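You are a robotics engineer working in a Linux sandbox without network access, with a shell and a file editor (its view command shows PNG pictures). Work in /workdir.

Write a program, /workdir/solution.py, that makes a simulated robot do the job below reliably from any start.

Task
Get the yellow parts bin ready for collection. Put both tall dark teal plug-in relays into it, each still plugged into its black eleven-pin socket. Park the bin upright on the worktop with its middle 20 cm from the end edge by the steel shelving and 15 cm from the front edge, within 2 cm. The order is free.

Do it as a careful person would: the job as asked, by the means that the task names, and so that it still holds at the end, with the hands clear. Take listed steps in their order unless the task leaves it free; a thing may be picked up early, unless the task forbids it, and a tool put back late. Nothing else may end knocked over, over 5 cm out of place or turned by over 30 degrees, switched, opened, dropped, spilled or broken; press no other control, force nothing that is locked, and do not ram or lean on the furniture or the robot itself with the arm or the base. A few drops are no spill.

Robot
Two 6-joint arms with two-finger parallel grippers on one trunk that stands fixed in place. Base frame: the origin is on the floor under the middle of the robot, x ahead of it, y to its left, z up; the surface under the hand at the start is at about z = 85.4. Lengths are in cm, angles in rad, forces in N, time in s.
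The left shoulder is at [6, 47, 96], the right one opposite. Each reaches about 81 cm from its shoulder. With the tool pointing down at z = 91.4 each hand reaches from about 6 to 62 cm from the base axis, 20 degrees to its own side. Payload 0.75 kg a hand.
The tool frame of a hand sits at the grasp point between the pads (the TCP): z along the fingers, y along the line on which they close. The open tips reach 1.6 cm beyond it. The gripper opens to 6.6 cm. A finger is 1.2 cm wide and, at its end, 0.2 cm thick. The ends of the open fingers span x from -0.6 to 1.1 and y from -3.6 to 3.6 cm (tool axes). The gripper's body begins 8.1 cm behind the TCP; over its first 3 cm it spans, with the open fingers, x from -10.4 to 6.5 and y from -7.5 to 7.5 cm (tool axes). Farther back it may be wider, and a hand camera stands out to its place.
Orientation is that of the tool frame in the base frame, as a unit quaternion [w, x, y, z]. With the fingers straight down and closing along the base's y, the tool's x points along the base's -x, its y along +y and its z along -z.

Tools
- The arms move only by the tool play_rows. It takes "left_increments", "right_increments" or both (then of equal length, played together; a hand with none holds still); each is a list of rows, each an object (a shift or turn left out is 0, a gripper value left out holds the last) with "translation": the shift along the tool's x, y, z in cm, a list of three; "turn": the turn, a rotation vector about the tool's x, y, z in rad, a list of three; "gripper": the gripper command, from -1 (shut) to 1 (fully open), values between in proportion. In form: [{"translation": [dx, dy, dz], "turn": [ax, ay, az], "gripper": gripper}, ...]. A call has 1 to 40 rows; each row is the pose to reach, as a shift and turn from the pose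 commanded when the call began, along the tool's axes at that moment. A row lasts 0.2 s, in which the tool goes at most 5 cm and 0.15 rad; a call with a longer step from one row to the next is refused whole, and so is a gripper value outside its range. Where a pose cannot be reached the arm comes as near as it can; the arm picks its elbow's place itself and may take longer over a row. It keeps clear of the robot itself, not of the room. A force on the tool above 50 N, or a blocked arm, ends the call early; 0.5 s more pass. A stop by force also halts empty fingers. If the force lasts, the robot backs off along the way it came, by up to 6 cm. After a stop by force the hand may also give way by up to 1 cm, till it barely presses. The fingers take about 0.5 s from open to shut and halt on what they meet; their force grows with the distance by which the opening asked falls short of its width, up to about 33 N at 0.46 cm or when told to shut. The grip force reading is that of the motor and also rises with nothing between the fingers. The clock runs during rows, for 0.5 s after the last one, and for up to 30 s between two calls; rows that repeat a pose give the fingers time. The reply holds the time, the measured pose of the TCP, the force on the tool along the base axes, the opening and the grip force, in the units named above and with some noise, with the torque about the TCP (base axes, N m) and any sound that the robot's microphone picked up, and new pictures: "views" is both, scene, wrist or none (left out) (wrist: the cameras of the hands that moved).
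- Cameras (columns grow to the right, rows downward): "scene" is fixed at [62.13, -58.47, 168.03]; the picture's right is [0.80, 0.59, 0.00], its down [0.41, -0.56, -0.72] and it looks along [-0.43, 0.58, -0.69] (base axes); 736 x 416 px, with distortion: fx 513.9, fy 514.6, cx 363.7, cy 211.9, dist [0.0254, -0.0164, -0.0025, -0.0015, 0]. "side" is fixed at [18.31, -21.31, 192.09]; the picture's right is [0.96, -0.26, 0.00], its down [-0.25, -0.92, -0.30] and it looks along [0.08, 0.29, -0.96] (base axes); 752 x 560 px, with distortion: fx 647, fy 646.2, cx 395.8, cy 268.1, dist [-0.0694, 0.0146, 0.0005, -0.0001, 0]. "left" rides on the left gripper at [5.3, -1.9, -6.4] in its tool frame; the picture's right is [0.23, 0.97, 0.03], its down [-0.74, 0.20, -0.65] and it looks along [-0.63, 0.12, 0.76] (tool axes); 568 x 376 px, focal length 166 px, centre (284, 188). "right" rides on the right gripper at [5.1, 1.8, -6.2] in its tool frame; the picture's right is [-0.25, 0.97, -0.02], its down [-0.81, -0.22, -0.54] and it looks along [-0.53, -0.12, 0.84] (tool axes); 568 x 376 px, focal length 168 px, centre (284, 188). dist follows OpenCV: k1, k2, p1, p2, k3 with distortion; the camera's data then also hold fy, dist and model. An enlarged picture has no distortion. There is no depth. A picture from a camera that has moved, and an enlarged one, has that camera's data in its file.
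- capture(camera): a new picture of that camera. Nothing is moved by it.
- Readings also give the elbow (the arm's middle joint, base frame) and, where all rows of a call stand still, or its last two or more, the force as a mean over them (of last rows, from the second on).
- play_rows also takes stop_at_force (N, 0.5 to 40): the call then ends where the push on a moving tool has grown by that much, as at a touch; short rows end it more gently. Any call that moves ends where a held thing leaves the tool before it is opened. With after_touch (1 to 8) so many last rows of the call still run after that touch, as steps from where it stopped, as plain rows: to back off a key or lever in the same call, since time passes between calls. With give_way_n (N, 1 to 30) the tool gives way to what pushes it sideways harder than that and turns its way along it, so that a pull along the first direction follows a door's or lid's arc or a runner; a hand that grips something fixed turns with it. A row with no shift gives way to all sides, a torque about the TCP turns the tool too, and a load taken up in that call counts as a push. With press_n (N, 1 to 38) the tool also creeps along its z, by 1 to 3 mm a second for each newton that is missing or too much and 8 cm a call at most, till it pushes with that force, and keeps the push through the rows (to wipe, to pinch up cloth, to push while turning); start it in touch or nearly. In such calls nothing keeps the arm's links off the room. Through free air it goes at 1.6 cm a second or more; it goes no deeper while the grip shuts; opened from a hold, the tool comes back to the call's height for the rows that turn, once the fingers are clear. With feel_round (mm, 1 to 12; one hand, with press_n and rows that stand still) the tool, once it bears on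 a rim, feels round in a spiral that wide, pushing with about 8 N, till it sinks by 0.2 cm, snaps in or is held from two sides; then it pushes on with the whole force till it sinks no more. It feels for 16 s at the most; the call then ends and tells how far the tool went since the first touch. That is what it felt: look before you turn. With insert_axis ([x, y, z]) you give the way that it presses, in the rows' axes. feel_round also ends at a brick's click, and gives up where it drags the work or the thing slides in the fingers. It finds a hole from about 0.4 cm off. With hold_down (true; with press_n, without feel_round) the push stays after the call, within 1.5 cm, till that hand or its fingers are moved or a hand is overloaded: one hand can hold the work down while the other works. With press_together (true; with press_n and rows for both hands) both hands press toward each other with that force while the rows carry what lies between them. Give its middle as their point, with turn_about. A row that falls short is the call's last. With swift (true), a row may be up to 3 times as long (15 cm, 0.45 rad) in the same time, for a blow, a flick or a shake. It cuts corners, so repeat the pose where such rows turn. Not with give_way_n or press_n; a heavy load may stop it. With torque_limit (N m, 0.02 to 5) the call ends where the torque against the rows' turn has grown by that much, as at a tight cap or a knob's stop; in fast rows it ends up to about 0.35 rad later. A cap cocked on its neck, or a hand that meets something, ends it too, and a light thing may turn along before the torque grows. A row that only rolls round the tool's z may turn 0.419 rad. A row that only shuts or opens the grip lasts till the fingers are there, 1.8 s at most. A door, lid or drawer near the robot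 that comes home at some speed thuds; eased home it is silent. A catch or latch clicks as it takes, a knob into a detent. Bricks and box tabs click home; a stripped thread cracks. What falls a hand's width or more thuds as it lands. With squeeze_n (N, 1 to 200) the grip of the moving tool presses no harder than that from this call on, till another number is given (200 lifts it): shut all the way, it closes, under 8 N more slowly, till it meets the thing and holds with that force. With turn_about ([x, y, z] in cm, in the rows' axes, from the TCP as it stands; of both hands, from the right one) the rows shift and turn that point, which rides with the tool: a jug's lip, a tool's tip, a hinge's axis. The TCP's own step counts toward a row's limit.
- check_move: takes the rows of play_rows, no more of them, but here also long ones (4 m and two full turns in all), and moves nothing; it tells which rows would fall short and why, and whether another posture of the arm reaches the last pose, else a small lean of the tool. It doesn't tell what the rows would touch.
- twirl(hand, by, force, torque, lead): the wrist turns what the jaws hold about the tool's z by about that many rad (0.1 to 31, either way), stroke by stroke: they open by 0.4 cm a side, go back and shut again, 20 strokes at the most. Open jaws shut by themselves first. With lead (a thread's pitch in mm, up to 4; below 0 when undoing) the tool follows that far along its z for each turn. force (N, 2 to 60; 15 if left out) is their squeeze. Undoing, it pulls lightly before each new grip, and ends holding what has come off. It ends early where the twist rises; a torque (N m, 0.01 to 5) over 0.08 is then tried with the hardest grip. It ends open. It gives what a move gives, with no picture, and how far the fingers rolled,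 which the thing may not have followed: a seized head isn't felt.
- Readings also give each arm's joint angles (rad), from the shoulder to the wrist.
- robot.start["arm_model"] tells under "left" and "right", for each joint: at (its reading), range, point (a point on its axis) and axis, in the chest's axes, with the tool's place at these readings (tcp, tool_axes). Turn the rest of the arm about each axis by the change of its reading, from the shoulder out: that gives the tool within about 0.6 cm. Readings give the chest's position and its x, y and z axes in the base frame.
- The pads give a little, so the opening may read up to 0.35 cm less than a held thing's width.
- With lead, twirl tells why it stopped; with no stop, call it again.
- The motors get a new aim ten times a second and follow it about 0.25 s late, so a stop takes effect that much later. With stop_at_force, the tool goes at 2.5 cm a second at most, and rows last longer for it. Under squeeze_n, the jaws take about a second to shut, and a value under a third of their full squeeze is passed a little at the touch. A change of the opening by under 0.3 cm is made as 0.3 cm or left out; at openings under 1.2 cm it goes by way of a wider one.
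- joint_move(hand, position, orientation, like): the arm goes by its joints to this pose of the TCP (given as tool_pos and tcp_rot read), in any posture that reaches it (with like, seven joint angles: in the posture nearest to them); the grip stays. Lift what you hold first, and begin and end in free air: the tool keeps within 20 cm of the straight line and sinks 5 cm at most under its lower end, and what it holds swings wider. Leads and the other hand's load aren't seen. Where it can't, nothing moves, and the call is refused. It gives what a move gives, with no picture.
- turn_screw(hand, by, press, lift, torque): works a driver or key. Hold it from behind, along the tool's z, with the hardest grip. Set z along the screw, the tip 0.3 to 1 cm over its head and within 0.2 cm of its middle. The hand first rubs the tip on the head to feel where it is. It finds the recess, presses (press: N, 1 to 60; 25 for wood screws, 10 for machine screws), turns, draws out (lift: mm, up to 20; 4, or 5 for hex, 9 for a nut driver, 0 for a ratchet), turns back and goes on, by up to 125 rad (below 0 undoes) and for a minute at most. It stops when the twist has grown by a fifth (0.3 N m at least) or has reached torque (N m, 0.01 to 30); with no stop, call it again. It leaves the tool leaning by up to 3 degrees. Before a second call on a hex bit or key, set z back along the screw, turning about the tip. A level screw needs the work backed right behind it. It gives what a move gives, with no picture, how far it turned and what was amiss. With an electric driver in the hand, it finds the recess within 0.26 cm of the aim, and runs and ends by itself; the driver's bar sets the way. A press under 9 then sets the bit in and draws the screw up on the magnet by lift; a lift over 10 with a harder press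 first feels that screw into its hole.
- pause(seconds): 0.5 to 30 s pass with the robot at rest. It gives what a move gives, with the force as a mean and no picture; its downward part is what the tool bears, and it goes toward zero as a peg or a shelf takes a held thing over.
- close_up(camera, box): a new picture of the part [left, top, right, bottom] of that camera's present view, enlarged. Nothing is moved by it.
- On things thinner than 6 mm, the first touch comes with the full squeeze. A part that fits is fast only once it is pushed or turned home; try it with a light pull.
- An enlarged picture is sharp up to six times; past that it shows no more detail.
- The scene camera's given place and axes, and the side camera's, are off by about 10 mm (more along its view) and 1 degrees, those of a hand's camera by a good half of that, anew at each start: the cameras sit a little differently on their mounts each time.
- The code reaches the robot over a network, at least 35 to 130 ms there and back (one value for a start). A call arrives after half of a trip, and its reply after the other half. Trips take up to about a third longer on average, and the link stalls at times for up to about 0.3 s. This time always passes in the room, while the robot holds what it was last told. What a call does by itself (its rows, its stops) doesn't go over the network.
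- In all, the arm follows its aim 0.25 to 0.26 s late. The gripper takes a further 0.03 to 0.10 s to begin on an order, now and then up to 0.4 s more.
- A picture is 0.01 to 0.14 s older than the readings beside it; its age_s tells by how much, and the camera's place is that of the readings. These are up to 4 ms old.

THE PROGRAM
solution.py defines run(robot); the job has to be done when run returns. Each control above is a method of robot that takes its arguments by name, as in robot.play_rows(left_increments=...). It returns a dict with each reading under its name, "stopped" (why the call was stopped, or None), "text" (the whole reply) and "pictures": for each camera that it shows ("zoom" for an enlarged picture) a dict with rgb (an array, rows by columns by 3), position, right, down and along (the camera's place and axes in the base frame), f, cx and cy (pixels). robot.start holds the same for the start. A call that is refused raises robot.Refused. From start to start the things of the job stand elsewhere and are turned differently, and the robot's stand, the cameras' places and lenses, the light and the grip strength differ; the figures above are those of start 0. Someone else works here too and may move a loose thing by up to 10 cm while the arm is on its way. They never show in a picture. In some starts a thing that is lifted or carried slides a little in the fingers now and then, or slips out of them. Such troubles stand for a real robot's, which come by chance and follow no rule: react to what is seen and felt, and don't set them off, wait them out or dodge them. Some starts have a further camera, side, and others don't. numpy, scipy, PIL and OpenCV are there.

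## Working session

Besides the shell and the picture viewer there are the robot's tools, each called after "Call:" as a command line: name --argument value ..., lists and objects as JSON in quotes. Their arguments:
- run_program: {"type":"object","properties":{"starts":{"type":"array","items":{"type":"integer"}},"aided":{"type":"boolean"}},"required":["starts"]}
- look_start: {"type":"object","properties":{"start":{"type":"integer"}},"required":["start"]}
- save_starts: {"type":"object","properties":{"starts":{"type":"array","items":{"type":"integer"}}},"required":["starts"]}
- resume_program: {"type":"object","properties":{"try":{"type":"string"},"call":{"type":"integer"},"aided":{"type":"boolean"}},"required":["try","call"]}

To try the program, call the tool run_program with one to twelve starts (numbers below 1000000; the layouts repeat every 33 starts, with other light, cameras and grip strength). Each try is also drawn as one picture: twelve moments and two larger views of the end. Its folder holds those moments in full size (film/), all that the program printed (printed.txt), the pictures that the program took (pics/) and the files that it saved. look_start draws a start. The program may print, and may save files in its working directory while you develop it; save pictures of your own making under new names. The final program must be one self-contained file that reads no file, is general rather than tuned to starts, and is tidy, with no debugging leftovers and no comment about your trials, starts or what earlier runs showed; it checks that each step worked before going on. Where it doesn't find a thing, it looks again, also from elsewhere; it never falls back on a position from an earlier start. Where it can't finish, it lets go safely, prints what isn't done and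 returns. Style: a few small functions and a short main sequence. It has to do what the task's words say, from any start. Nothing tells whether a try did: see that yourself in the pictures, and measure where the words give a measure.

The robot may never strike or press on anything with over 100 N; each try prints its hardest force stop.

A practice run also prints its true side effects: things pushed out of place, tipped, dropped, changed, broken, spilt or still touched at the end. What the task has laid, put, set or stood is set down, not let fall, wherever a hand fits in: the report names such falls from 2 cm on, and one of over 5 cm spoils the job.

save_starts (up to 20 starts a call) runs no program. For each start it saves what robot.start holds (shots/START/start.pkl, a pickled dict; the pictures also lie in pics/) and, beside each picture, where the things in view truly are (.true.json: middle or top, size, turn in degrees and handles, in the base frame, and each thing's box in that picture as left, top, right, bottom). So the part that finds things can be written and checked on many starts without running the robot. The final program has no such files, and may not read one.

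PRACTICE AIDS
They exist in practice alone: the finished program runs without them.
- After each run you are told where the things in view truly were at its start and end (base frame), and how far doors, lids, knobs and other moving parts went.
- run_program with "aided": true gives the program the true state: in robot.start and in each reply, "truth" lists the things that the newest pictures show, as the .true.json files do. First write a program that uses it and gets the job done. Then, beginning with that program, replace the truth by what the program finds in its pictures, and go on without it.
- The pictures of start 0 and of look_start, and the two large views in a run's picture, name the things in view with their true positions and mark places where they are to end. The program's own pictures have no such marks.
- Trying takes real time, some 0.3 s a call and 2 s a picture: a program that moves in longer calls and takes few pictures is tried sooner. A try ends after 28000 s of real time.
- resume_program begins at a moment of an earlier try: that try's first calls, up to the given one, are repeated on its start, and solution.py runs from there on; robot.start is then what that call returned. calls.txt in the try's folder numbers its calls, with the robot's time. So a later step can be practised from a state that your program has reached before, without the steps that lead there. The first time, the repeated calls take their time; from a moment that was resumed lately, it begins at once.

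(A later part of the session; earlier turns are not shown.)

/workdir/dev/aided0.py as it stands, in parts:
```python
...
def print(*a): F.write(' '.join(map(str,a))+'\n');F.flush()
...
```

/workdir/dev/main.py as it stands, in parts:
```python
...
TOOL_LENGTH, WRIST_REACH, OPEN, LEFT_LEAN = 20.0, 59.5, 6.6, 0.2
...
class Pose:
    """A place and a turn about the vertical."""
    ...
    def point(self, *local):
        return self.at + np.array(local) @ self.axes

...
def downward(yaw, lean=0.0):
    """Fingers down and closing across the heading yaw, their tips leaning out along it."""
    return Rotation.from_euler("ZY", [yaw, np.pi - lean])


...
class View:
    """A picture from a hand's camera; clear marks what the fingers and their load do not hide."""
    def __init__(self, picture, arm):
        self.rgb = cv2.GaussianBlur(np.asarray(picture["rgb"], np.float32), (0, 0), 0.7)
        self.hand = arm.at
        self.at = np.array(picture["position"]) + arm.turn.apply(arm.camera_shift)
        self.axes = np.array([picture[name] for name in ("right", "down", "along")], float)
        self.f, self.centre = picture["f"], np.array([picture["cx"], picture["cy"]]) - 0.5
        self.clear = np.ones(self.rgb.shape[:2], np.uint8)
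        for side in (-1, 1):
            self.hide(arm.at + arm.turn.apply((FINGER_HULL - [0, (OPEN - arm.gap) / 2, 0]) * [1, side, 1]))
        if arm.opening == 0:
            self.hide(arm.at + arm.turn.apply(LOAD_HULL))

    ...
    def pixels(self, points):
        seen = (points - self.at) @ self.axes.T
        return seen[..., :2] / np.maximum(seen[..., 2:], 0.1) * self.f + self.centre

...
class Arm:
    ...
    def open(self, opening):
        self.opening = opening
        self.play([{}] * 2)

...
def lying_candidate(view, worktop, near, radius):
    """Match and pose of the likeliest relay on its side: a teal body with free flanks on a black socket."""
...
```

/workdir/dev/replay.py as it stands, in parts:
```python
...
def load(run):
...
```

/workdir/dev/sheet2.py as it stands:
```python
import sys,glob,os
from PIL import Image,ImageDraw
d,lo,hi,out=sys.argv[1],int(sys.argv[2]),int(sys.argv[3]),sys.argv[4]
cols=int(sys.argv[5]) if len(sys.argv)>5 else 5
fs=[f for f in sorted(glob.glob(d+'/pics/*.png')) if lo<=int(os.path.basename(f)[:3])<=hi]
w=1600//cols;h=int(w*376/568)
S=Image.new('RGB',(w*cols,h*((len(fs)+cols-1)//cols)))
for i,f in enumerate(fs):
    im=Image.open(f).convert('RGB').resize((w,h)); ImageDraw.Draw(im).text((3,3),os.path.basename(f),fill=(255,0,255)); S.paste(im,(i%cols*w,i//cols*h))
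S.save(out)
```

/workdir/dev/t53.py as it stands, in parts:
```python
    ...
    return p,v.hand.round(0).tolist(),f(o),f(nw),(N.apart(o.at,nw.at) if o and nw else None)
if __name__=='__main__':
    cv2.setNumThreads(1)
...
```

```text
truly, at the start (base frame, cm): eleven-pin relay socket middle [31.4, -22.4, 86.7], turned -87.0 degrees; parts bin middle [40.2, 7.2, 91.8], turned -86.0 degrees; eleven-pin relay socket middle [31.6, -26.5, 86.7], turned -87.0 degrees; sorting worktop top [54.4, -30.9, 85.5], turned -86.0 degrees; relay test button middle [31.5, -22.9, 93.8], slid to -0.0 (shut 0.0, open 0.2); relay test button middle [31.6, -27.0, 93.8], slid to -0.0 (shut 0.0, open 0.2); teal plug-in relay middle [31.4, -22.4, 90.1], turned -87.0 degrees; teal plug-in relay middle [31.6, -26.5, 90.1], turned -87.0 degrees; eight-pin relay socket middle [30.6, -17.4, 86.7], turned -83.0 degrees; miniature relay middle [39.9, -12.6, 86.6], turned -92.0 degrees; relay armature middle [38.7, -19.8, 87.1], slid to -0.0 (shut 0.0, open 0.2); miniature relay middle [39.8, -15.9, 86.6], turned -86.0 degrees; eight-pin relay middle [41.3, -19.6, 87.3], turned -86.0 degrees; relay armature middle [39.5, -23.4, 87.1], slid to -0.0 (shut 0.0, open 0.2); eleven-pin relay middle [42.1, -23.2, 87.3], turned -84.0 degrees; relay armature middle [39.6, -27.2, 87.1], slid to -0.0 (shut 0.0, open 0.2)
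truly, at the end (base frame, cm): eleven-pin relay socket middle [40.3, 24.4, 87.1], turned 6.0 degrees; parts bin middle [35.1, 23.7, 91.8], turned -87.0 degrees; eleven-pin relay socket middle [31.3, 23.8, 87.1], turned 6.0 degrees; 0.1-30 s delay dial middle [38.7, -43.0, 98.1], turned to 0.0 degrees (shut -135.0, open 135.0); overload relay middle [31.9, -33.8, 88.8], turned -86.0 degrees; 10-180 s delay dial middle [30.7, -41.5, 90.9], turned to -0.0 degrees (shut -135.0, open 135.0); timer release catch middle [36.6, -43.3, 94.7], turned to -0.0 degrees (shut 0.0, open 16.0); pneumatic timer middle [38.7, -43.0, 95.2], turned -82.0 degrees; relay test button middle [31.9, 23.7, 94.2], slid to -0.0 (shut 0.0, open 0.2); pneumatic timer middle [30.7, -41.5, 88.0], turned -94.0 degrees; timer release catch middle [28.6, -41.3, 87.4], turned to -0.0 degrees (shut 0.0, open 16.0); overload relay middle [39.1, -32.6, 88.8], turned -83.0 degrees; teal plug-in relay middle [31.4, 23.8, 90.5], turned 6.0 degrees; eight-pin relay socket middle [30.6, -17.4, 86.7], turned -83.0 degrees; relay armature middle [39.6, -27.2, 87.1], slid to -0.0 (shut 0.0, open 0.2); relay test button middle [40.8, 24.4, 94.2], slid to -0.0 (shut 0.0, open 0.2)
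truly, parts that move: relay test button slides from 0 (shut) to 2 (open) mm: -0 at the start, -0 to -0 on the way, -0 at the end; relay armature slides from 0 (shut) to 2 (open) mm: -0 at the start, -0 to -0 on the way, -0 at the end; 0.1-30 s delay dial turns from -135 (shut) to 135 (open) degrees: 0 at the start, 0 to 0 on the way, 0 at the end; 10-180 s delay dial turns from -135 (shut) to 135 (open) degrees: -0 at the start, -0 to -0 on the way, -0 at the end; timer release catch turns from 0 (shut) to 16 (open) degrees: -0 at the start, -0 to -0 on the way, -0 at the end; timer release catch turns from 0 (shut) to 16 (open) degrees: -0 at the start, -0 to -0 on the way, -0 at the end; overload stop button slides from 0 (shut) to 2 (open) mm: -0 at the start, -0 to -0 on the way, -0 at the end; overload reset button slides from 0 (shut) to 2 (open) mm: -0 at the start, -0 to -0 on the way, -0 at the end

start 19808: the program ran to its end; ended at 488 s after 302 calls; force stops 0; side effects: none; picture: runs/026_start19808/film.png
truly, at the start (base frame, cm): eleven-pin relay socket middle [29.4, -28.6, 86.9], turned -92.0 degrees; parts bin middle [42.1, 0.5, 92.0], turned -92.0 degrees; eleven-pin relay socket middle [29.1, -32.7, 86.9], turned -92.0 degrees; sorting worktop top [51.4, -39.4, 85.7], turned -92.0 degrees; relay test button middle [29.1, -33.2, 94.0], slid to -0.0 (shut 0.0, open 0.2); teal plug-in relay middle [29.4, -28.6, 90.3], turned -92.0 degrees; teal plug-in relay middle [29.1, -32.7, 90.3], turned -92.0 degrees; eight-pin relay socket middle [29.0, -23.6, 86.9], turned -88.0 degrees; miniature relay middle [38.8, -19.7, 86.8], turned -98.0 degrees; relay armature middle [36.8, -26.7, 87.2], slid to -0.0 (shut 0.0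, open 0.2); miniature relay middle [38.3, -22.9, 86.8], turned -92.0 degrees; eight-pin relay middle [39.4, -26.8, 87.4], turned -92.0 degrees; relay armature middle [37.3, -30.4, 87.2], slid to -0.0 (shut 0.0, open 0.2); eleven-pin relay middle [39.9, -30.4, 87.4], turned -90.0 degrees; circuit-board relay middle [45.3, -23.9, 87.1], turned -92.0 degrees; relay armature middle [37.0, -34.1, 87.2], slid to -0.0 (shut 0.0, open 0.2)
truly, at the end (base frame, cm): eleven-pin relay socket middle [43.0, 15.1, 87.3], turned -4.0 degrees; parts bin middle [37.9, 16.6, 92.0], turned -93.0 degrees; eleven-pin relay socket middle [37.6, 16.7, 88.0], turned -179.0 degrees; sorting worktop top [51.4, -39.4, 85.7], turned -92.0 degrees; overload relay middle [28.7, -40.0, 89.0], turned -91.0 degrees; 0.1-30 s delay dial middle [34.5, -49.8, 98.3], turned to 0.0 degrees (shut -135.0, open 135.0); eight-pin relay socket middle [29.0, -23.6, 86.9], turned -88.0 degrees; timer release catch middle [32.5, -49.9, 94.8], turned to -0.0 degrees (shut 0.0, open 16.0); pneumatic timer middle [34.5, -49.8, 95.4], turned -87.0 degrees; overload relay middle [35.9, -39.5, 89.0], turned -89.0 degrees; relay test button middle [30.5, 16.7, 88.3], slid to -0.0 (shut 0.0, open 0.2); relay armature middle [37.3, -30.4, 87.2], slid to -0.0 (shut 0.0, open 0.2); relay armature middle [36.8, -26.7, 87.2], slid to -0.0 (shut 0.0, open 0.2); relay armature middle [37.0, -34.1, 87.2], slid to -0.0 (shut 0.0, open 0.2); 10-180 s delay dial middle [25.8, -49.2, 91.0], turned to -0.0 degrees (shut -135.0, open 135.0); relay test button middle [43.5, 15.1, 94.3], slid to -0.0 (shut 0.0, open 0.2)
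truly, parts that move: relay test button slides from 0 (shut) to 2 (open) mm: -0 at the start, -0 to -0 on the way, -0 at the end; relay armature slides from 0 (shut) to 2 (open) mm: -0 at the start, -0 to -0 on the way, -0 at the end; 0.1-30 s delay dial turns from -135 (shut) to 135 (open) degrees: 0 at the start, 0 to 0 on the way, 0 at the end; 10-180 s delay dial turns from -135 (shut) to 135 (open) degrees: -0 at the start, -0 to -0 on the way, -0 at the end; overload stop button slides from 0 (shut) to 2 (open) mm: -0 at the start, -0 to -0 on the way, -0 at the end; timer release catch turns from 0 (shut) to 16 (open) degrees: -0 at the start, -0 to -0 on the way, -0 at the end; right screw box flap turns from 0 (shut) to 112 (open) degrees: 112 at the start, 112 to 112 on the way, 112 at the end; overload reset button slides from 0 (shut) to 2 (open) mm: -0 at the start, -0 to -0 on the way, -0 at the end

start 19810: the program ran to its end; ended at 245 s after 163 calls; force stops 0; side effects: none; picture: runs/026_start19810/film.png
truly, at the start (base frame, cm): eleven-pin relay socket middle [31.8, -17.6, 85.7], turned -92.0 degrees; parts bin middle [40.9, 12.2, 90.7], turned -92.0 degrees; eleven-pin relay socket middle [31.6, -21.7, 85.7], turned -92.0 degrees; sorting worktop top [53.9, -28.3, 84.5], turned -92.0 degrees; relay test button middle [31.8, -18.1, 92.7], slid to -0.0 (shut 0.0, open 0.2); relay test button middle [31.6, -22.2, 92.7], slid to -0.0 (shut 0.0, open 0.2); teal plug-in relay middle [31.8, -17.6, 89.1], turned -92.0 degrees; teal plug-in relay middle [31.6, -21.7, 89.1], turned -92.0 degrees; eight-pin relay socket middle [31.5, -12.6, 85.7], turned -88.0 degrees; relay armature middle [39.3, -15.7, 86.0], slid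 to -0.0 (shut 0.0, open 0.2); miniature relay middle [41.2, -8.7, 85.5], turned -98.0 degrees; miniature relay middle [40.7, -11.9, 85.5], turned -92.0 degrees; eight-pin relay middle [41.9, -15.8, 86.2], turned -92.0 degrees; relay armature middle [39.7, -19.4, 86.0], slid to -0.0 (shut 0.0, open 0.2); eleven-pin relay middle [42.4, -19.4, 86.2], turned -90.0 degrees; overload relay middle [31.2, -29.0, 87.8], turned -91.0 degrees
truly, at the end (base frame, cm): eleven-pin relay socket middle [45.8, 27.4, 86.1], turned 1.0 degrees; parts bin middle [40.4, 27.3, 90.7], turned -91.0 degrees; eleven-pin relay socket middle [36.5, 27.7, 86.1], turned 1.0 degrees; sorting worktop top [53.9, -28.3, 84.5], turned -92.0 degrees; 0.1-30 s delay dial middle [37.1, -38.8, 97.0], turned to 0.0 degrees (shut -135.0, open 135.0); overload stop button middle [31.5, -27.4, 91.1], slid to -0.0 (shut 0.0, open 0.2); timer release catch middle [35.0, -39.0, 93.6], turned to -0.0 degrees (shut 0.0, open 16.0); pneumatic timer middle [37.1, -38.8, 94.2], turned -87.0 degrees; 10-180 s delay dial middle [27.3, -39.0, 89.8], turned to -0.0 degrees (shut -135.0, open 135.0); overload relay middle [31.2, -29.0, 87.8], turned -91.0 degrees; pneumatic timer middle [27.3, -39.0, 87.0], turned -93.0 degrees; relay test button middle [37.0, 27.8, 93.1], slid to -0.0 (shut 0.0, open 0.2); timer release catch middle [25.2, -38.9, 86.4], turned to -0.0 degrees (shut 0.0, open 16.0); overload relay middle [38.5, -28.5, 87.8], turned -89.0 degrees; control relay middle [36.9, -38.9, 88.2], turned -87.0 degrees; teal plug-in relay middle [36.5, 27.8, 89.4], turned 1.0 degrees
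truly, parts that move: relay test button slides from 0 (shut) to 2 (open) mm: -0 at the start, -0 to -0 on the way, -0 at the end; relay armature slides from 0 (shut) to 2 (open) mm: -0 at the start, -0 to -0 on the way, -0 at the end; 0.1-30 s delay dial turns from -135 (shut) to 135 (open) degrees: 0 at the start, 0 to 0 on the way, 0 at the end; timer release catch turns from 0 (shut) to 16 (open) degrees: -0 at the start, -0 to -0 on the way, -0 at the end; 10-180 s delay dial turns from -135 (shut) to 135 (open) degrees: -0 at the start, -0 to -0 on the way, -0 at the end; timer release catch turns from 0 (shut) to 16 (open) degrees: -0 at the start, -0 to -0 on the way, -0 at the end; overload stop button slides from 0 (shut) to 2 (open) mm: -0 at the start, -0 to -0 on the way, -0 at the end; timer release catch turns from 0 (shut) to 16 (open) degrees: -0 at the start, -0 to -0 on the way, -0 at the end

start 19812: the program ran to its end; ended at 572 s after 373 calls; force stops 1, the hardest at 50 N; side effects: overload stop was pressed out of turn; picture: runs/026_start19812/film.png
truly, at the start (base frame, cm): eleven-pin relay socket middle [32.2, -23.1, 86.7], turned -87.0 degrees; parts bin middle [48.3, 0.1, 91.8], turned -87.0 degrees; eleven-pin relay socket middle [32.4, -27.3, 86.7], turned -87.0 degrees; sorting worktop top [55.1, -31.8, 85.5], turned -87.0 degrees; relay test button middle [32.2, -23.6, 93.8], slid to -0.0 (shut 0.0, open 0.2); relay test button middle [32.4, -27.8, 93.8], slid to -0.0 (shut 0.0, open 0.2); teal plug-in relay middle [32.2, -23.1, 90.1], turned -87.0 degrees; teal plug-in relay middle [32.4, -27.3, 90.1], turned -87.0 degrees; eight-pin relay socket middle [31.4, -18.2, 86.7], turned -83.0 degrees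; relay armature middle [39.4, -20.6, 87.1], slid to -0.0 (shut 0.0, open 0.2); miniature relay middle [40.8, -13.4, 86.6], turned -93.0 degrees; miniature relay middle [40.6, -16.7, 86.6], turned -87.0 degrees; eight-pin relay middle [42.1, -20.4, 87.3], turned -87.0 degrees; relay armature middle [40.2, -24.2, 87.1], slid to -0.0 (shut 0.0, open 0.2); eleven-pin relay middle [42.9, -24.0, 87.3], turned -85.0 degrees; overload relay middle [32.6, -34.6, 88.8], turned -86.0 degrees
truly, at the end (base frame, cm): eleven-pin relay socket middle [45.5, 22.9, 87.8], turned -175.0 degrees; parts bin middle [36.9, 22.6, 91.8], turned -87.0 degrees; eleven-pin relay socket middle [35.9, 22.5, 89.2], turned 93.0 degrees; sorting worktop top [55.1, -31.8, 85.5], turned -87.0 degrees; 0.1-30 s delay dial middle [39.3, -43.8, 98.1], turned to 0.0 degrees (shut -135.0, open 135.0); overload relay middle [32.4, -34.6, 88.8], turned -86.0 degrees; timer release catch middle [37.2, -44.1, 94.7], turned to -0.0 degrees (shut 0.0, open 16.0); pneumatic timer middle [39.3, -43.8, 95.2], turned -82.0 degrees; 10-180 s delay dial middle [31.5, -44.7, 90.8], turned to -0.0 degrees (shut -135.0, open 135.0); pneumatic timer middle [31.5, -44.7, 88.0], turned -79.0 degrees; eight-pin relay socket middle [31.4, -18.2, 86.7], turned -83.0 degrees; overload relay middle [41.0, -34.0, 88.8], turned -95.0 degrees; timer release catch middle [29.4, -45.1, 87.4], turned to -0.0 degrees (shut 0.0, open 16.0); teal plug-in relay middle [32.6, 22.4, 88.4], turned 92.0 degrees; relay test button middle [29.0, 22.7, 87.6], slid to -0.0 (shut 0.0, open 0.2); relay armature middle [40.4, -27.9, 87.1], slid to -0.0 (shut 0.0, open 0.2)
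truly, parts that move: relay test button slides from 0 (shut) to 2 (open) mm: -0 at the start, -0 to -0 on the way, -0 at the end; relay armature slides from 0 (shut) to 2 (open) mm: -0 at the start, -0 to -0 on the way, -0 at the end; 0.1-30 s delay dial turns from -135 (shut) to 135 (open) degrees: 0 at the start, 0 to 0 on the way, 0 at the end; timer release catch turns from 0 (shut) to 16 (open) degrees: -0 at the start, -0 to -0 on the way, -0 at the end; 10-180 s delay dial turns from -135 (shut) to 135 (open) degrees: -0 at the start, -0 to -0 on the way, -0 at the end; overload stop button slides from 0 (shut) to 2 (open) mm: -0 at the start, -0 to 2.5 on the way, -0 at the end; right screw box flap turns from 0 (shut) to 112 (open) degrees: 112 at the start, 112 to 112 on the way, 112 at the end; left screw box flap turns from 0 (shut) to 104 (open) degrees: 104 at the start, 104 to 104 on the way, 104 at the end

start 19813: the program ran to its end; ended at 353 s after 230 calls; force stops 0; side effects: none; picture: runs/026_start19813/film.png
truly, at the start (base frame, cm): eleven-pin relay socket middle [32.3, -24.9, 85.6], turned -87.0 degrees; parts bin middle [53.9, -3.6, 90.7], turned -86.0 degrees; eleven-pin relay socket middle [32.4, -29.0, 85.6], turned -87.0 degrees; sorting worktop top [55.3, -33.5, 84.4], turned -86.0 degrees; relay test button middle [32.5, -29.5, 92.7], slid to -0.0 (shut 0.0, open 0.2); teal plug-in relay middle [32.3, -24.9, 89.0], turned -87.0 degrees; teal plug-in relay middle [32.4, -29.0, 89.0], turned -87.0 degrees; eight-pin relay socket middle [31.5, -20.0, 85.6], turned -83.0 degrees; relay armature middle [39.5, -22.3, 85.9], slid to -0.0 (shut 0.0, open 0.2); eight-pin relay middle [42.1, -22.1, 86.1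], turned -87.0 degrees; miniature relay middle [40.6, -18.4, 85.5], turned -87.0 degrees; relay armature middle [40.3, -25.9, 85.9], slid to -0.0 (shut 0.0, open 0.2); miniature relay middle [40.8, -15.2, 85.5], turned -93.0 degrees; eleven-pin relay middle [42.9, -25.7, 86.1], turned -84.0 degrees; overload relay middle [32.7, -36.3, 87.7], turned -86.0 degrees; relay armature middle [40.4, -29.7, 85.9], slid to -0.0 (shut 0.0, open 0.2)
truly, at the end (base frame, cm): eleven-pin relay socket middle [42.2, 21.1, 86.0], turned 4.0 degrees; parts bin middle [36.8, 21.1, 90.7], turned -85.0 degrees; eleven-pin relay socket middle [33.1, 20.2, 86.0], turned 4.0 degrees; sorting worktop top [55.3, -33.5, 84.4], turned -86.0 degrees; relay test button middle [33.6, 20.2, 93.1], slid to -0.0 (shut 0.0, open 0.2); 0.1-30 s delay dial middle [39.5, -45.6, 97.0], turned to 0.0 degrees (shut -135.0, open 135.0); overload relay middle [32.7, -36.3, 87.7], turned -86.0 degrees; 10-180 s delay dial middle [30.8, -44.4, 89.7], turned to -0.0 degrees (shut -135.0, open 135.0); timer release catch middle [37.4, -45.9, 93.5], turned to -0.0 degrees (shut 0.0, open 16.0); pneumatic timer middle [39.5, -45.5, 94.1], turned -82.0 degrees; teal plug-in relay middle [33.1, 20.2, 89.4], turned 3.0 degrees; overload relay middle [39.9, -35.2, 87.7], turned -84.0 degrees; eight-pin relay socket middle [31.5, -20.0, 85.6], turned -83.0 degrees; pneumatic timer middle [30.8, -44.4, 86.9], turned -76.0 degrees; timer release catch middle [28.7, -45.0, 86.3], turned to -0.0 degrees (shut 0.0, open 16.0); relay armature middle [40.4, -29.7, 85.9], slid to -0.0 (shut 0.0, open 0.2)
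truly, parts that move: relay test button slides from 0 (shut) to 2 (open) mm: -0 at the start, -0 to -0 on the way, -0 at the end; relay armature slides from 0 (shut) to 2 (open) mm: -0 at the start, -0 to -0 on the way, -0 at the end; 0.1-30 s delay dial turns from -135 (shut) to 135 (open) degrees: 0 at the start, 0 to 0 on the way, 0 at the end; 10-180 s delay dial turns from -135 (shut) to 135 (open) degrees: -0 at the start, -0 to -0 on the way, -0 at the end; timer release catch turns from 0 (shut) to 16 (open) degrees: -0 at the start, -0 to -0 on the way, -0 at the end; overload stop button slides from 0 (shut) to 2 (open) mm: -0 at the start, -0 to -0 on the way, -0 at the end; right screw box flap turns from 0 (shut) to 112 (open) degrees: 112 at the start, 112 to 112 on the way, 112 at the end; left screw box flap turns from 0 (shut) to 104 (open) degrees: 104 at the start, 104 to 104 on the way, 104 at the end

start 19815: the program ran to its end; ended at 440 s after 287 calls; force stops 0; side effects: none; picture: runs/026_start19815/film.png
truly, at the start (base frame, cm): eleven-pin relay socket middle [34.9, -23.6, 85.5], turned -86.0 degrees; parts bin middle [40.9, 9.1, 90.5], turned -85.0 degrees; eleven-pin relay socket middle [35.1, -27.8, 85.5], turned -86.0 degrees; sorting worktop top [58.0, -31.8, 84.3], turned -85.0 degrees; relay test button middle [34.9, -24.1, 92.5], slid to -0.0 (shut 0.0, open 0.2); relay test button middle [35.1, -28.3, 92.5], slid to -0.0 (shut 0.0, open 0.2); teal plug-in relay middle [34.9, -23.6, 88.8], turned -86.0 degrees; teal plug-in relay middle [35.1, -27.8, 88.8], turned -86.0 degrees; eight-pin relay socket middle [34.0, -18.7, 85.5], turned -82.0 degrees; miniature relay middle [43.2, -13.8,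 85.3], turned -92.0 degrees; relay armature middle [42.0, -20.9, 85.8], slid to -0.0 (shut 0.0, open 0.2); miniature relay middle [43.1, -17.0, 85.3], turned -86.0 degrees; eight-pin relay middle [44.7, -20.7, 86.0], turned -86.0 degrees; relay armature middle [42.9, -24.6, 85.8], slid to -0.0 (shut 0.0, open 0.2); eleven-pin relay middle [45.6, -24.3, 86.0], turned -83.0 degrees; overload relay middle [35.5, -35.1, 87.6], turned -85.0 degrees
truly, at the end (base frame, cm): eleven-pin relay socket middle [43.3, 21.5, 85.9], turned 5.0 degrees; parts bin middle [38.3, 22.4, 90.5], turned -86.0 degrees; eleven-pin relay socket middle [35.3, 21.5, 85.9], turned 4.0 degrees; sorting worktop top [58.0, -31.8, 84.3], turned -85.0 degrees; relay test button middle [35.8, 21.6, 92.9], slid to -0.0 (shut 0.0, open 0.2); 0.1-30 s delay dial middle [42.4, -44.2, 96.8], turned to 0.0 degrees (shut -135.0, open 135.0); overload relay middle [35.5, -35.1, 87.6], turned -85.0 degrees; teal plug-in relay middle [35.3, 21.5, 89.2], turned 5.0 degrees; timer release catch middle [40.4, -44.5, 93.4], turned to -0.0 degrees (shut 0.0, open 16.0); 10-180 s delay dial middle [33.1, -45.6, 89.6], turned to -0.0 degrees (shut -135.0, open 135.0); pneumatic timer middle [42.4, -44.2, 94.0], turned -81.0 degrees; relay test button middle [43.8, 21.7, 92.9], slid to -0.0 (shut 0.0, open 0.2); pneumatic timer middle [33.1, -45.6, 86.7], turned -81.0 degrees; timer release catch middle [31.1, -45.9, 86.2], turned to -0.0 degrees (shut 0.0, open 16.0); overload relay middle [42.7, -33.8, 87.6], turned -83.0 degrees; teal plug-in relay middle [43.3, 21.6, 89.2], turned 4.0 degrees
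truly, parts that move: relay test button slides from 0 (shut) to 2 (open) mm: -0 at the start, -0 to -0 on the way, -0 at the end; relay armature slides from 0 (shut) to 2 (open) mm: -0 at the start, -0 to -0 on the way, -0 at the end; 0.1-30 s delay dial turns from -135 (shut) to 135 (open) degrees: 0 at the start, 0 to 0 on the way, 0 at the end; timer release catch turns from 0 (shut) to 16 (open) degrees: -0 at the start, -0 to -0 on the way, -0 at the end; 10-180 s delay dial turns from -135 (shut) to 135 (open) degrees: -0 at the start, -0 to -0 on the way, -0 at the end; timer release catch turns from 0 (shut) to 16 (open) degrees: -0 at the start, -0 to -0 on the way, -0 at the end; overload stop button slides from 0 (shut) to 2 (open) mm: -0 at the start, -0 to -0 on the way, -0 at the end; overload reset button slides from 0 (shut) to 2 (open) mm: -0 at the start, -0 to -0 on the way, -0 at the end

start 19816: the program ran to its end; ended at 260 s after 164 calls; force stops 0; side effects: none; picture: runs/026_start19816/film.png
truly, at the start (base frame, cm): eleven-pin relay socket middle [29.2, -23.0, 85.7], turned -93.0 degrees; parts bin middle [39.8, 6.2, 90.7], turned -92.0 degrees; eleven-pin relay socket middle [28.9, -27.2, 85.7], turned -93.0 degrees; sorting worktop top [51.2, -34.0, 84.5], turned -92.0 degrees; relay test button middle [29.2, -23.5, 92.7], slid to -0.0 (shut 0.0, open 0.2); relay test button middle [28.9, -27.7, 92.7], slid to -0.0 (shut 0.0, open 0.2); teal plug-in relay middle [29.2, -23.0, 89.0], turned -93.0 degrees; eight-pin relay socket middle [28.9, -18.0, 85.7], turned -89.0 degrees; teal plug-in relay middle [28.9, -27.2, 89.0], turned -93.0 degrees; miniature relay middle [38.7, -14.2, 85.5], turned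 -99.0 degrees; miniature relay middle [38.2, -17.4, 85.5], turned -93.0 degrees; relay armature middle [36.7, -21.2, 86.0], slid to -0.0 (shut 0.0, open 0.2); eight-pin relay middle [39.3, -21.3, 86.2], turned -93.0 degrees; relay armature middle [37.1, -24.9, 86.0], slid to -0.0 (shut 0.0, open 0.2); eleven-pin relay middle [39.7, -24.9, 86.2], turned -90.0 degrees; circuit-board relay middle [45.2, -18.4, 85.9], turned -92.0 degrees
truly, at the end (base frame, cm): eleven-pin relay socket middle [43.4, 21.7, 86.1], turned -4.0 degrees; parts bin middle [38.4, 22.2, 90.7], turned -93.0 degrees; eleven-pin relay socket middle [34.6, 22.3, 86.1], turned -4.0 degrees; 0.1-30 s delay dial middle [34.2, -44.3, 97.0], turned to 0.0 degrees (shut -135.0, open 135.0); timer release catch middle [32.2, -44.4, 93.6], turned to -0.0 degrees (shut 0.0, open 16.0); pneumatic timer middle [34.2, -44.3, 94.2], turned -88.0 degrees; overload relay middle [28.4, -34.5, 87.8], turned -92.0 degrees; 10-180 s delay dial middle [25.1, -42.2, 89.8], turned to -0.0 degrees (shut -135.0, open 135.0); relay test button middle [35.0, 22.2, 93.1], slid to -0.0 (shut 0.0, open 0.2); overload relay middle [35.7, -34.0, 87.8], turned -90.0 degrees; pneumatic timer middle [25.1, -42.2, 86.9], turned -113.0 degrees; timer release catch middle [23.2, -41.3, 86.4], turned to -0.0 degrees (shut 0.0, open 16.0); overload stop button middle [43.1, -32.2, 91.1], slid to -0.0 (shut 0.0, open 0.2); teal plug-in relay middle [34.5, 22.3, 89.4], turned -4.0 degrees; relay armature middle [36.8, -28.6, 86.0], slid to -0.0 (shut 0.0, open 0.2); eight-pin relay socket middle [28.9, -18.0, 85.7], turned -89.0 degrees
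truly, parts that move: relay test button slides from 0 (shut) to 2 (open) mm: -0 at the start, -0 to -0 on the way, -0 at the end; relay armature slides from 0 (shut) to 2 (open) mm: -0 at the start, -0 to -0 on the way, -0 at the end; 0.1-30 s delay dial turns from -135 (shut) to 135 (open) degrees: 0 at the start, 0 to 0 on the way, 0 at the end; timer release catch turns from 0 (shut) to 16 (open) degrees: -0 at the start, -0 to -0 on the way, -0 at the end; 10-180 s delay dial turns from -135 (shut) to 135 (open) degrees: -0 at the start, -0 to -0 on the way, -0 at the end; timer release catch turns from 0 (shut) to 16 (open) degrees: -0 at the start, -0 to -0 on the way, -0 at the end; overload stop button slides from 0 (shut) to 2 (open) mm: -0 at the start, -0 to -0 on the way, -0 at the end; timer release catch turns from 0 (shut) to 16 (open) degrees: -0 at the start, -0 to -0 on the way, -0 at the end

start 19817: the program ran to its end; ended at 237 s after 169 calls; force stops 0; side effects: none; picture: runs/026_start19817/film.png
truly, at the start (base frame, cm): eleven-pin relay socket middle [31.8, -21.8, 86.1], turned -87.0 degrees; parts bin middle [31.3, 8.0, 91.1], turned -87.0 degrees; eleven-pin relay socket middle [31.9, -26.0, 86.1], turned -87.0 degrees; sorting worktop top [54.7, -30.6, 84.9], turned -87.0 degrees; relay test button middle [31.8, -22.3, 93.1], slid to -0.0 (shut 0.0, open 0.2); relay test button middle [32.0, -26.5, 93.1], slid to -0.0 (shut 0.0, open 0.2); teal plug-in relay middle [31.8, -21.8, 89.4], turned -87.0 degrees; teal plug-in relay middle [31.9, -26.0, 89.4], turned -87.0 degrees; eight-pin relay socket middle [31.1, -16.9, 86.1], turned -83.0 degrees; relay armature middle [39.0, -19.3, 86.4], slid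 to -0.0 (shut 0.0, open 0.2); miniature relay middle [40.2, -15.4, 85.9], turned -87.0 degrees; miniature relay middle [40.4, -12.2, 85.9], turned -93.0 degrees; eight-pin relay middle [41.7, -19.2, 86.6], turned -87.0 degrees; relay armature middle [39.8, -23.0, 86.4], slid to -0.0 (shut 0.0, open 0.2); overload relay middle [32.1, -33.3, 88.2], turned -86.0 degrees; eleven-pin relay middle [42.5, -22.7, 86.6], turned -85.0 degrees
truly, at the end (base frame, cm): eleven-pin relay socket middle [37.0, 2.3, 86.1], turned -89.0 degrees; parts bin middle [36.4, 24.6, 91.1], turned -90.0 degrees; eleven-pin relay socket middle [32.0, -26.0, 86.1], turned -88.0 degrees; sorting worktop top [54.7, -30.6, 84.9], turned -87.0 degrees; relay test button middle [37.1, 1.8, 93.1], slid to -0.0 (shut 0.0, open 0.2); teal plug-in relay middle [37.1, 2.3, 89.4], turned -89.0 degrees; relay test button middle [32.1, -26.5, 93.1], slid to -0.0 (shut 0.0, open 0.2); 0.1-30 s delay dial middle [38.8, -42.6, 97.4], turned to 0.0 degrees (shut -135.0, open 135.0); teal plug-in relay middle [32.1, -26.0, 89.4], turned -88.0 degrees; 10-180 s delay dial middle [30.6, -40.9, 90.2], turned to -0.0 degrees (shut -135.0, open 135.0); timer release catch middle [36.8, -42.8, 94.0], turned to -0.0 degrees (shut 0.0, open 16.0); pneumatic timer middle [38.8, -42.6, 94.5], turned -82.0 degrees; overload relay middle [32.1, -33.3, 88.2], turned -86.0 degrees; overload stop button middle [39.4, -30.6, 91.5], slid to -0.0 (shut 0.0, open 0.2); pneumatic timer middle [30.6, -40.9, 87.3], turned -92.0 degrees; timer release catch middle [28.5, -40.9, 86.8], turned to -0.0 degrees (shut 0.0, open 16.0)
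truly, parts that move: relay test button slides from 0 (shut) to 2 (open) mm: -0 at the start, -0 to -0 on the way, -0 at the end; relay armature slides from 0 (shut) to 2 (open) mm: -0 at the start, -0 to -0 on the way, -0 at the end; 0.1-30 s delay dial turns from -135 (shut) to 135 (open) degrees: 0 at the start, 0 to 0 on the way, 0 at the end; 10-180 s delay dial turns from -135 (shut) to 135 (open) degrees: -0 at the start, -0 to -0 on the way, -0 at the end; timer release catch turns from 0 (shut) to 16 (open) degrees: -0 at the start, -0 to -0 on the way, -0 at the end; overload stop button slides from 0 (shut) to 2 (open) mm: -0 at the start, -0 to -0 on the way, -0 at the end; overload reset button slides from 0 (shut) to 2 (open) mm: -0 at the start, -0 to -0 on the way, -0 at the end; timer release catch turns from 0 (shut) to 16 (open) degrees: -0 at the start, -0 to -0 on the way, -0 at the end
Not done: putting in the first relay, putting in the second relay, leaving the loaded bin at its place (the bin or the worktop's edges could not be measured).

start 19819: the program ran to its end; ended at 252 s after 167 calls; force stops 0; side effects: none; picture: runs/026_start19819/film.png
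truly, at the start (base frame, cm): eleven-pin relay socket middle [38.7, -15.2, 86.4], turned -85.0 degrees; parts bin middle [41.1, 11.6, 91.5], turned -85.0 degrees; eleven-pin relay socket middle [39.0, -19.3, 86.4], turned -85.0 degrees; sorting worktop top [61.9, -23.1, 85.2], turned -85.0 degrees; relay test button middle [38.7, -15.7, 93.5], slid to -0.0 (shut 0.0, open 0.2); relay test button middle [39.0, -19.8, 93.5], slid to -0.0 (shut 0.0, open 0.2); teal plug-in relay middle [38.7, -15.2, 89.8], turned -85.0 degrees; teal plug-in relay middle [39.0, -19.3, 89.8], turned -85.0 degrees; eight-pin relay socket middle [37.8, -10.3, 86.4], turned -81.0 degrees; overload relay middle [39.5, -26.6, 88.5], turned -84.0 degrees; relay armature middle [45.8, -12.4, 86.7], slid to -0.0 (shut 0.0, open 0.2); miniature relay middle [46.8, -8.5, 86.3], turned -85.0 degrees; relay armature middle [46.8, -16.0, 86.7], slid to -0.0 (shut 0.0, open 0.2); eight-pin relay middle [48.5, -12.2, 86.9], turned -85.0 degrees; miniature relay middle [46.9, -5.2, 86.3], turned -91.0 degrees; relay armature middle [47.0, -19.7, 86.7], slid to -0.0 (shut 0.0, open 0.2)
truly, at the end (base frame, cm): eleven-pin relay socket middle [46.0, 29.8, 86.8], turned 0.0 degrees; parts bin middle [41.2, 30.2, 91.5], turned -87.0 degrees; eleven-pin relay socket middle [37.2, 28.9, 86.8], turned 1.0 degrees; sorting worktop top [61.9, -23.1, 85.2], turned -85.0 degrees; 10-180 s delay dial middle [38.7, -36.8, 90.5], turned to -0.0 degrees (shut -135.0, open 135.0); relay test button middle [37.7, 28.9, 93.9], slid to -0.0 (shut 0.0, open 0.2); 0.1-30 s delay dial middle [46.6, -35.6, 97.8], turned to 0.0 degrees (shut -135.0, open 135.0); timer release catch middle [44.5, -36.0, 94.3], turned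 to -0.0 degrees (shut 0.0, open 16.0); overload relay middle [39.5, -26.6, 88.5], turned -84.0 degrees; pneumatic timer middle [46.6, -35.6, 94.9], turned -80.0 degrees; timer release catch middle [36.7, -37.3, 87.1], turned to -0.0 degrees (shut 0.0, open 16.0); pneumatic timer middle [38.7, -36.8, 87.7], turned -77.0 degrees; teal plug-in relay middle [37.2, 28.9, 90.2], turned 1.0 degrees; relay test button middle [46.5, 29.8, 93.8], slid to -0.0 (shut 0.0, open 0.2); auxiliary contact block middle [38.8, -44.9, 87.1], turned -85.0 degrees; teal plug-in relay middle [46.0, 29.8, 90.2], turned 0.0 degrees
truly, parts that move: relay test button slides from 0 (shut) to 2 (open) mm: -0 at the start, -0 to -0 on the way, -0 at the end; relay armature slides from 0 (shut) to 2 (open) mm: -0 at the start, -0 to -0 on the way, -0 at the end; 10-180 s delay dial turns from -135 (shut) to 135 (open) degrees: -0 at the start, -0 to -0 on the way, -0 at the end; 0.1-30 s delay dial turns from -135 (shut) to 135 (open) degrees: 0 at the start, 0 to 0 on the way, 0 at the end; timer release catch turns from 0 (shut) to 16 (open) degrees: -0 at the start, -0 to -0 on the way, -0 at the end; timer release catch turns from 0 (shut) to 16 (open) degrees: -0 at the start, -0 to -0 on the way, -0 at the end; timer release catch turns from 0 (shut) to 16 (open) degrees: -0 at the start, -0 to -0 on the way, -0 at the end; overload stop button slides from 0 (shut) to 2 (open) mm: -0 at the start, -0 to -0 on the way, -0 at the end
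```

```bash
cd /workdir && ls runs/026_start19812/pics/*.png | sed 's/.*\///;s/.png//' | tr '\n' ' '; grep -n -i -v -E "^[0-9]+ [0-9.]+ s (play_rows|capture|close_up)$" runs/026_start19812/calls.txt | head; python3 dev/sheet2.py runs/026_start19812 50 500 /tmp/a.png 10
```

```text
000_left 000_right 000_scene 000_side 006_left 009_left 011_right 013_right 016_left 019_left 022_left 024_left 027_left 030_left 046_left 048_left 050_left 053_left 055_left 071_left 073_left 075_left 079_zoom 082_zoom 084_zoom 086_zoom 096_right 112_left 114_zoom 117_zoom 127_left 131_zoom 135_zoom 137_left 139_left 141_left 144_left 146_left 148_left 163_left 165_left 167_left 170_left 173_zoom 175_zoom 188_left 190_zoom 192_zoom 194_left 198_zoom 200_zoom 209_left 211_left 230_left 234_zoom 236_zoom 238_zoom 251_zoom 253_zoom 257_zoom 259_zoom 261_zoom 267_zoom 270_zoom 273_zoom 275_zoom 276_right 279_zoom 282_zoom 285_zoom 287_zoom 293_zoom 295_zoom 297_zoom 300_zoom 309_zoom 311_zoom 314_zoom 317_zoom 319_zoom 321_zoom 329_right 342_left 344_left 346_left 349_left 351_left 353_left 365_left 368_left 370_left 372_left 375_zoom 377_zoom 380_zoom 390_left 392_left 412_left 414_left 416_left 418_left 
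```

View /tmp/a.png

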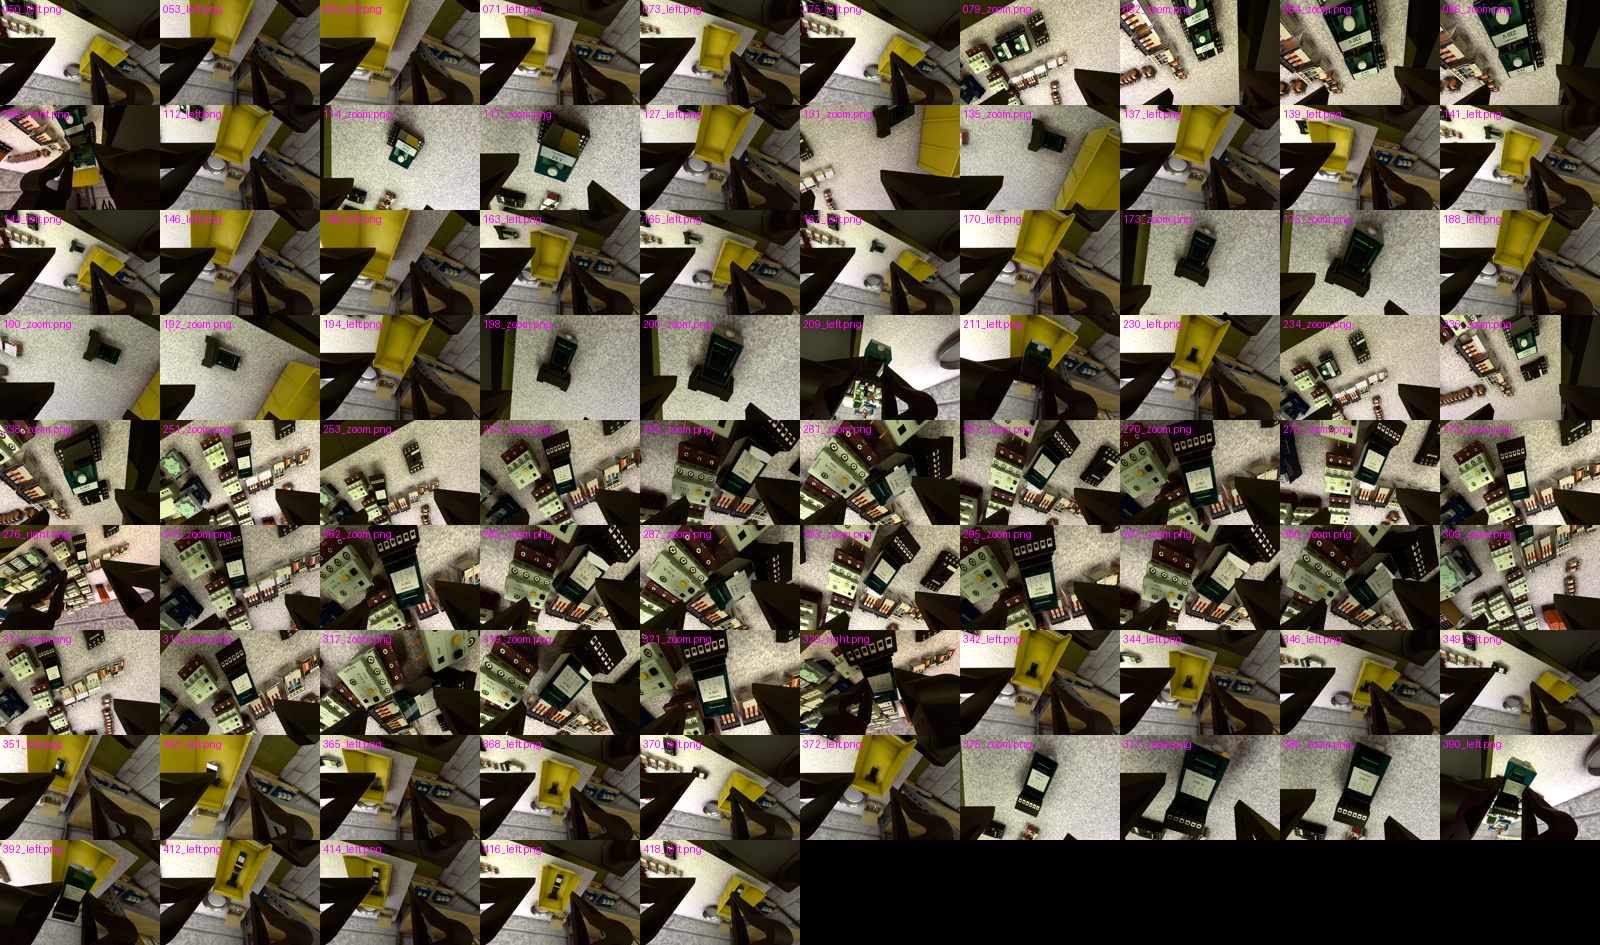

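```bash
cd /workdir && cat > dev/t55.py <<'E'
import sys,json,glob,numpy as np,cv2,os
sys.path.insert(0,'dev')
import main as M
from main import *
from PIL import Image
class A: pass
MOUNT={'left':[5.3,-1.9,-6.4],'right':[5.1,1.8,-6.2]}
def view(path,side,shift=(0,0,0)):
    d=os.path.dirname(path); j0=json.load(open(f'{d}/000_{side}.json')); R0=downward(0)
    ax0=R0.inv().apply(np.array([j0[k] for k in('right','down','along')]))
    j=json.load(open(path[:-3]+'json')); j['rgb']=np.array(Image.open(path).convert('RGB'))
    a=A(); a.turn=Rotation.align_vectors(np.array([j[k] for k in('right','down','along')]),ax0)[0]
    a.at=np.array(j['position'])-a.turn.apply(MOUNT[side]); a.camera_shift=np.array(shift,float); a.gap=a.opening=OPEN
    v=View(j,a); v.turn=a.turn; v.raw=j['rgb']; return v
f=lambda p: p and (p.at.round(1).tolist(),round(np.degrees(p.yaw)))
if __name__=='__main__':
    W=Pose([20.9,41.9,85.5],np.radians(3)); ims=[]
    for n in (251,257,259,261,279,282,285,287,300,309,314,321):
        v=view(f'runs/026_start19812/pics/{n}_zoom.png','right')
        m,r=lying_candidate(v,W,np.array([36,-28,88.8]),15); print(n,v.hand.round(1),round(m,2),f(r))
        im=v.raw.copy(); q=v.pixels(np.array([r.point(x,y,0) for x,y in((-1.8,-1.75),(3.8,-1.75),(3.8,1.75),(-1.8,1.75))]))
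        cv2.polylines(im,[q.astype(np.int32)],False,(255,0,255),2); cv2.putText(im,str(n),(3,20),0,0.7,(255,0,255),2); ims.append(cv2.resize(im,(400,265),interpolation=cv2.INTER_AREA))
    Image.fromarray(np.vstack([np.hstack(ims[i:i+4]) for i in(0,4,8)])).save('/tmp/a.png')
E
python3 dev/t55.py
```

```text
251 [ 37.3 -33.3 111.1] 0.38 ([36.6, -31.6, 88.8], -5)
257 [ 36.9 -32.1 102.3] 0.41 ([36.8, -31.0, 88.8], -5)
259 [ 39.9 -31.9  95.2] 0.44 ([38.4, -31.0, 88.8], 75)
261 [ 39.3 -30.6  94.8] 0.4 ([38.8, -30.2, 88.8], 50)
279 [ 39.5 -29.7 104.2] 0.37 ([37.0, -31.2, 88.8], -5)
282 [ 37.2 -31.6  95.1] 0.39 ([39.2, -32.2, 88.8], 35)
285 [ 39.5 -31.6  94.8] 0.42 ([38.8, -30.8, 88.8], 50)
287 [ 39.3 -30.7  94.8] 0.4 ([38.8, -30.4, 88.8], 50)
300 [ 39.3 -30.9  94.6] 0.43 ([38.8, -30.6, 88.8], 65)
309 [ 44.7 -34.4 111. ] 0.23 ([37.8, -33.0, 88.8], 90)
314 [ 37.2 -31.7 101.7] 0.46 ([36.8, -30.6, 88.8], 0)
321 [ 37.6 -29.9  94.4] 0.41 ([39.6, -31.6, 88.8], 60)
```

View /tmp/a.png

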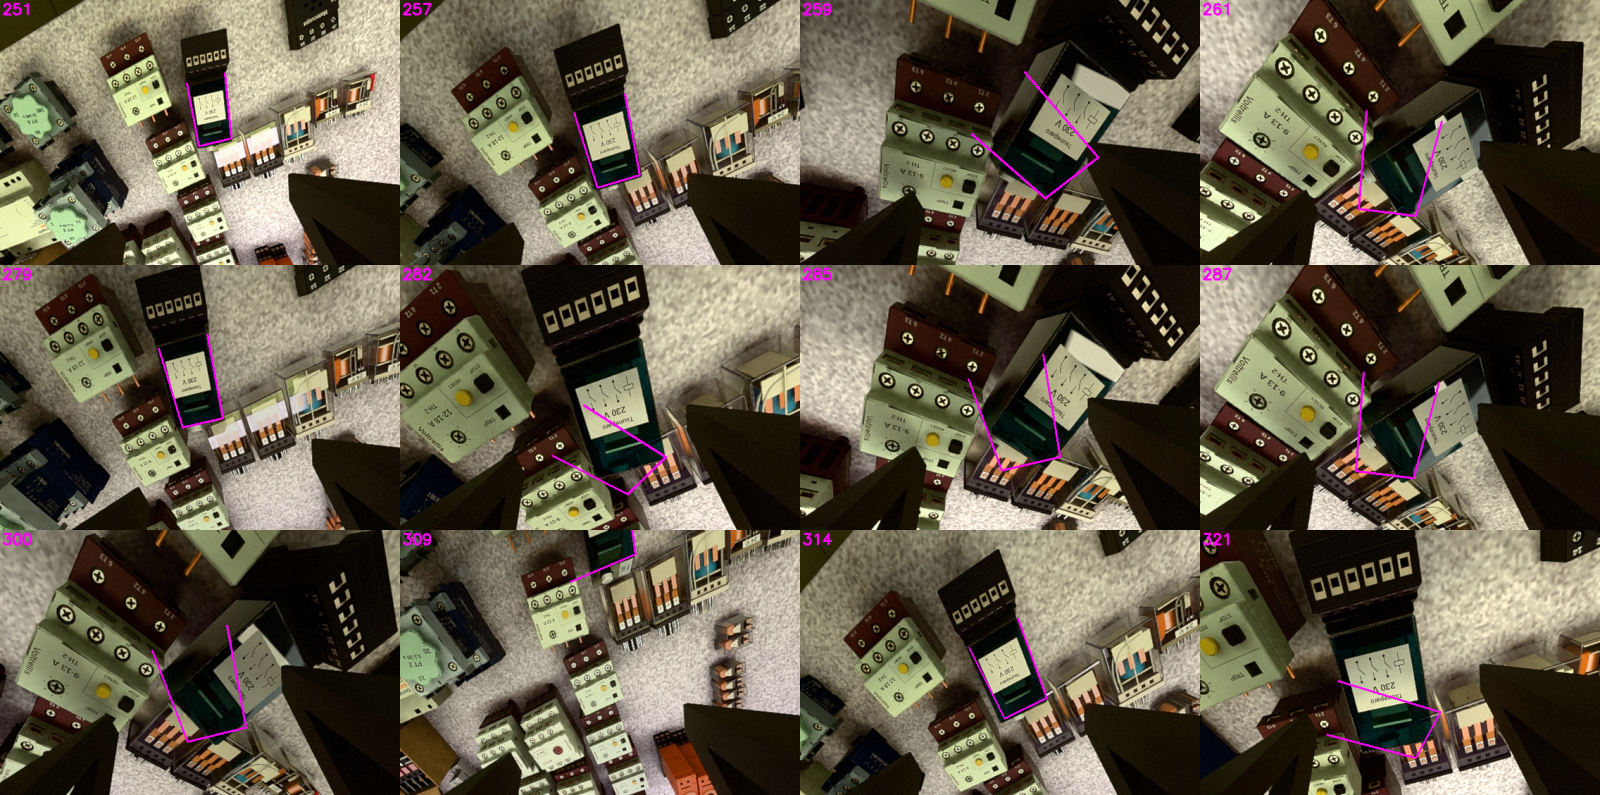

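```bash
cd /workdir && grep -l lying_candidate dev/t*.py; python3 dev/sheet2.py runs/026_start19817 14 500 /tmp/b.png 9
```

```text
dev/t14.py
dev/t35.py
dev/t55.py
```

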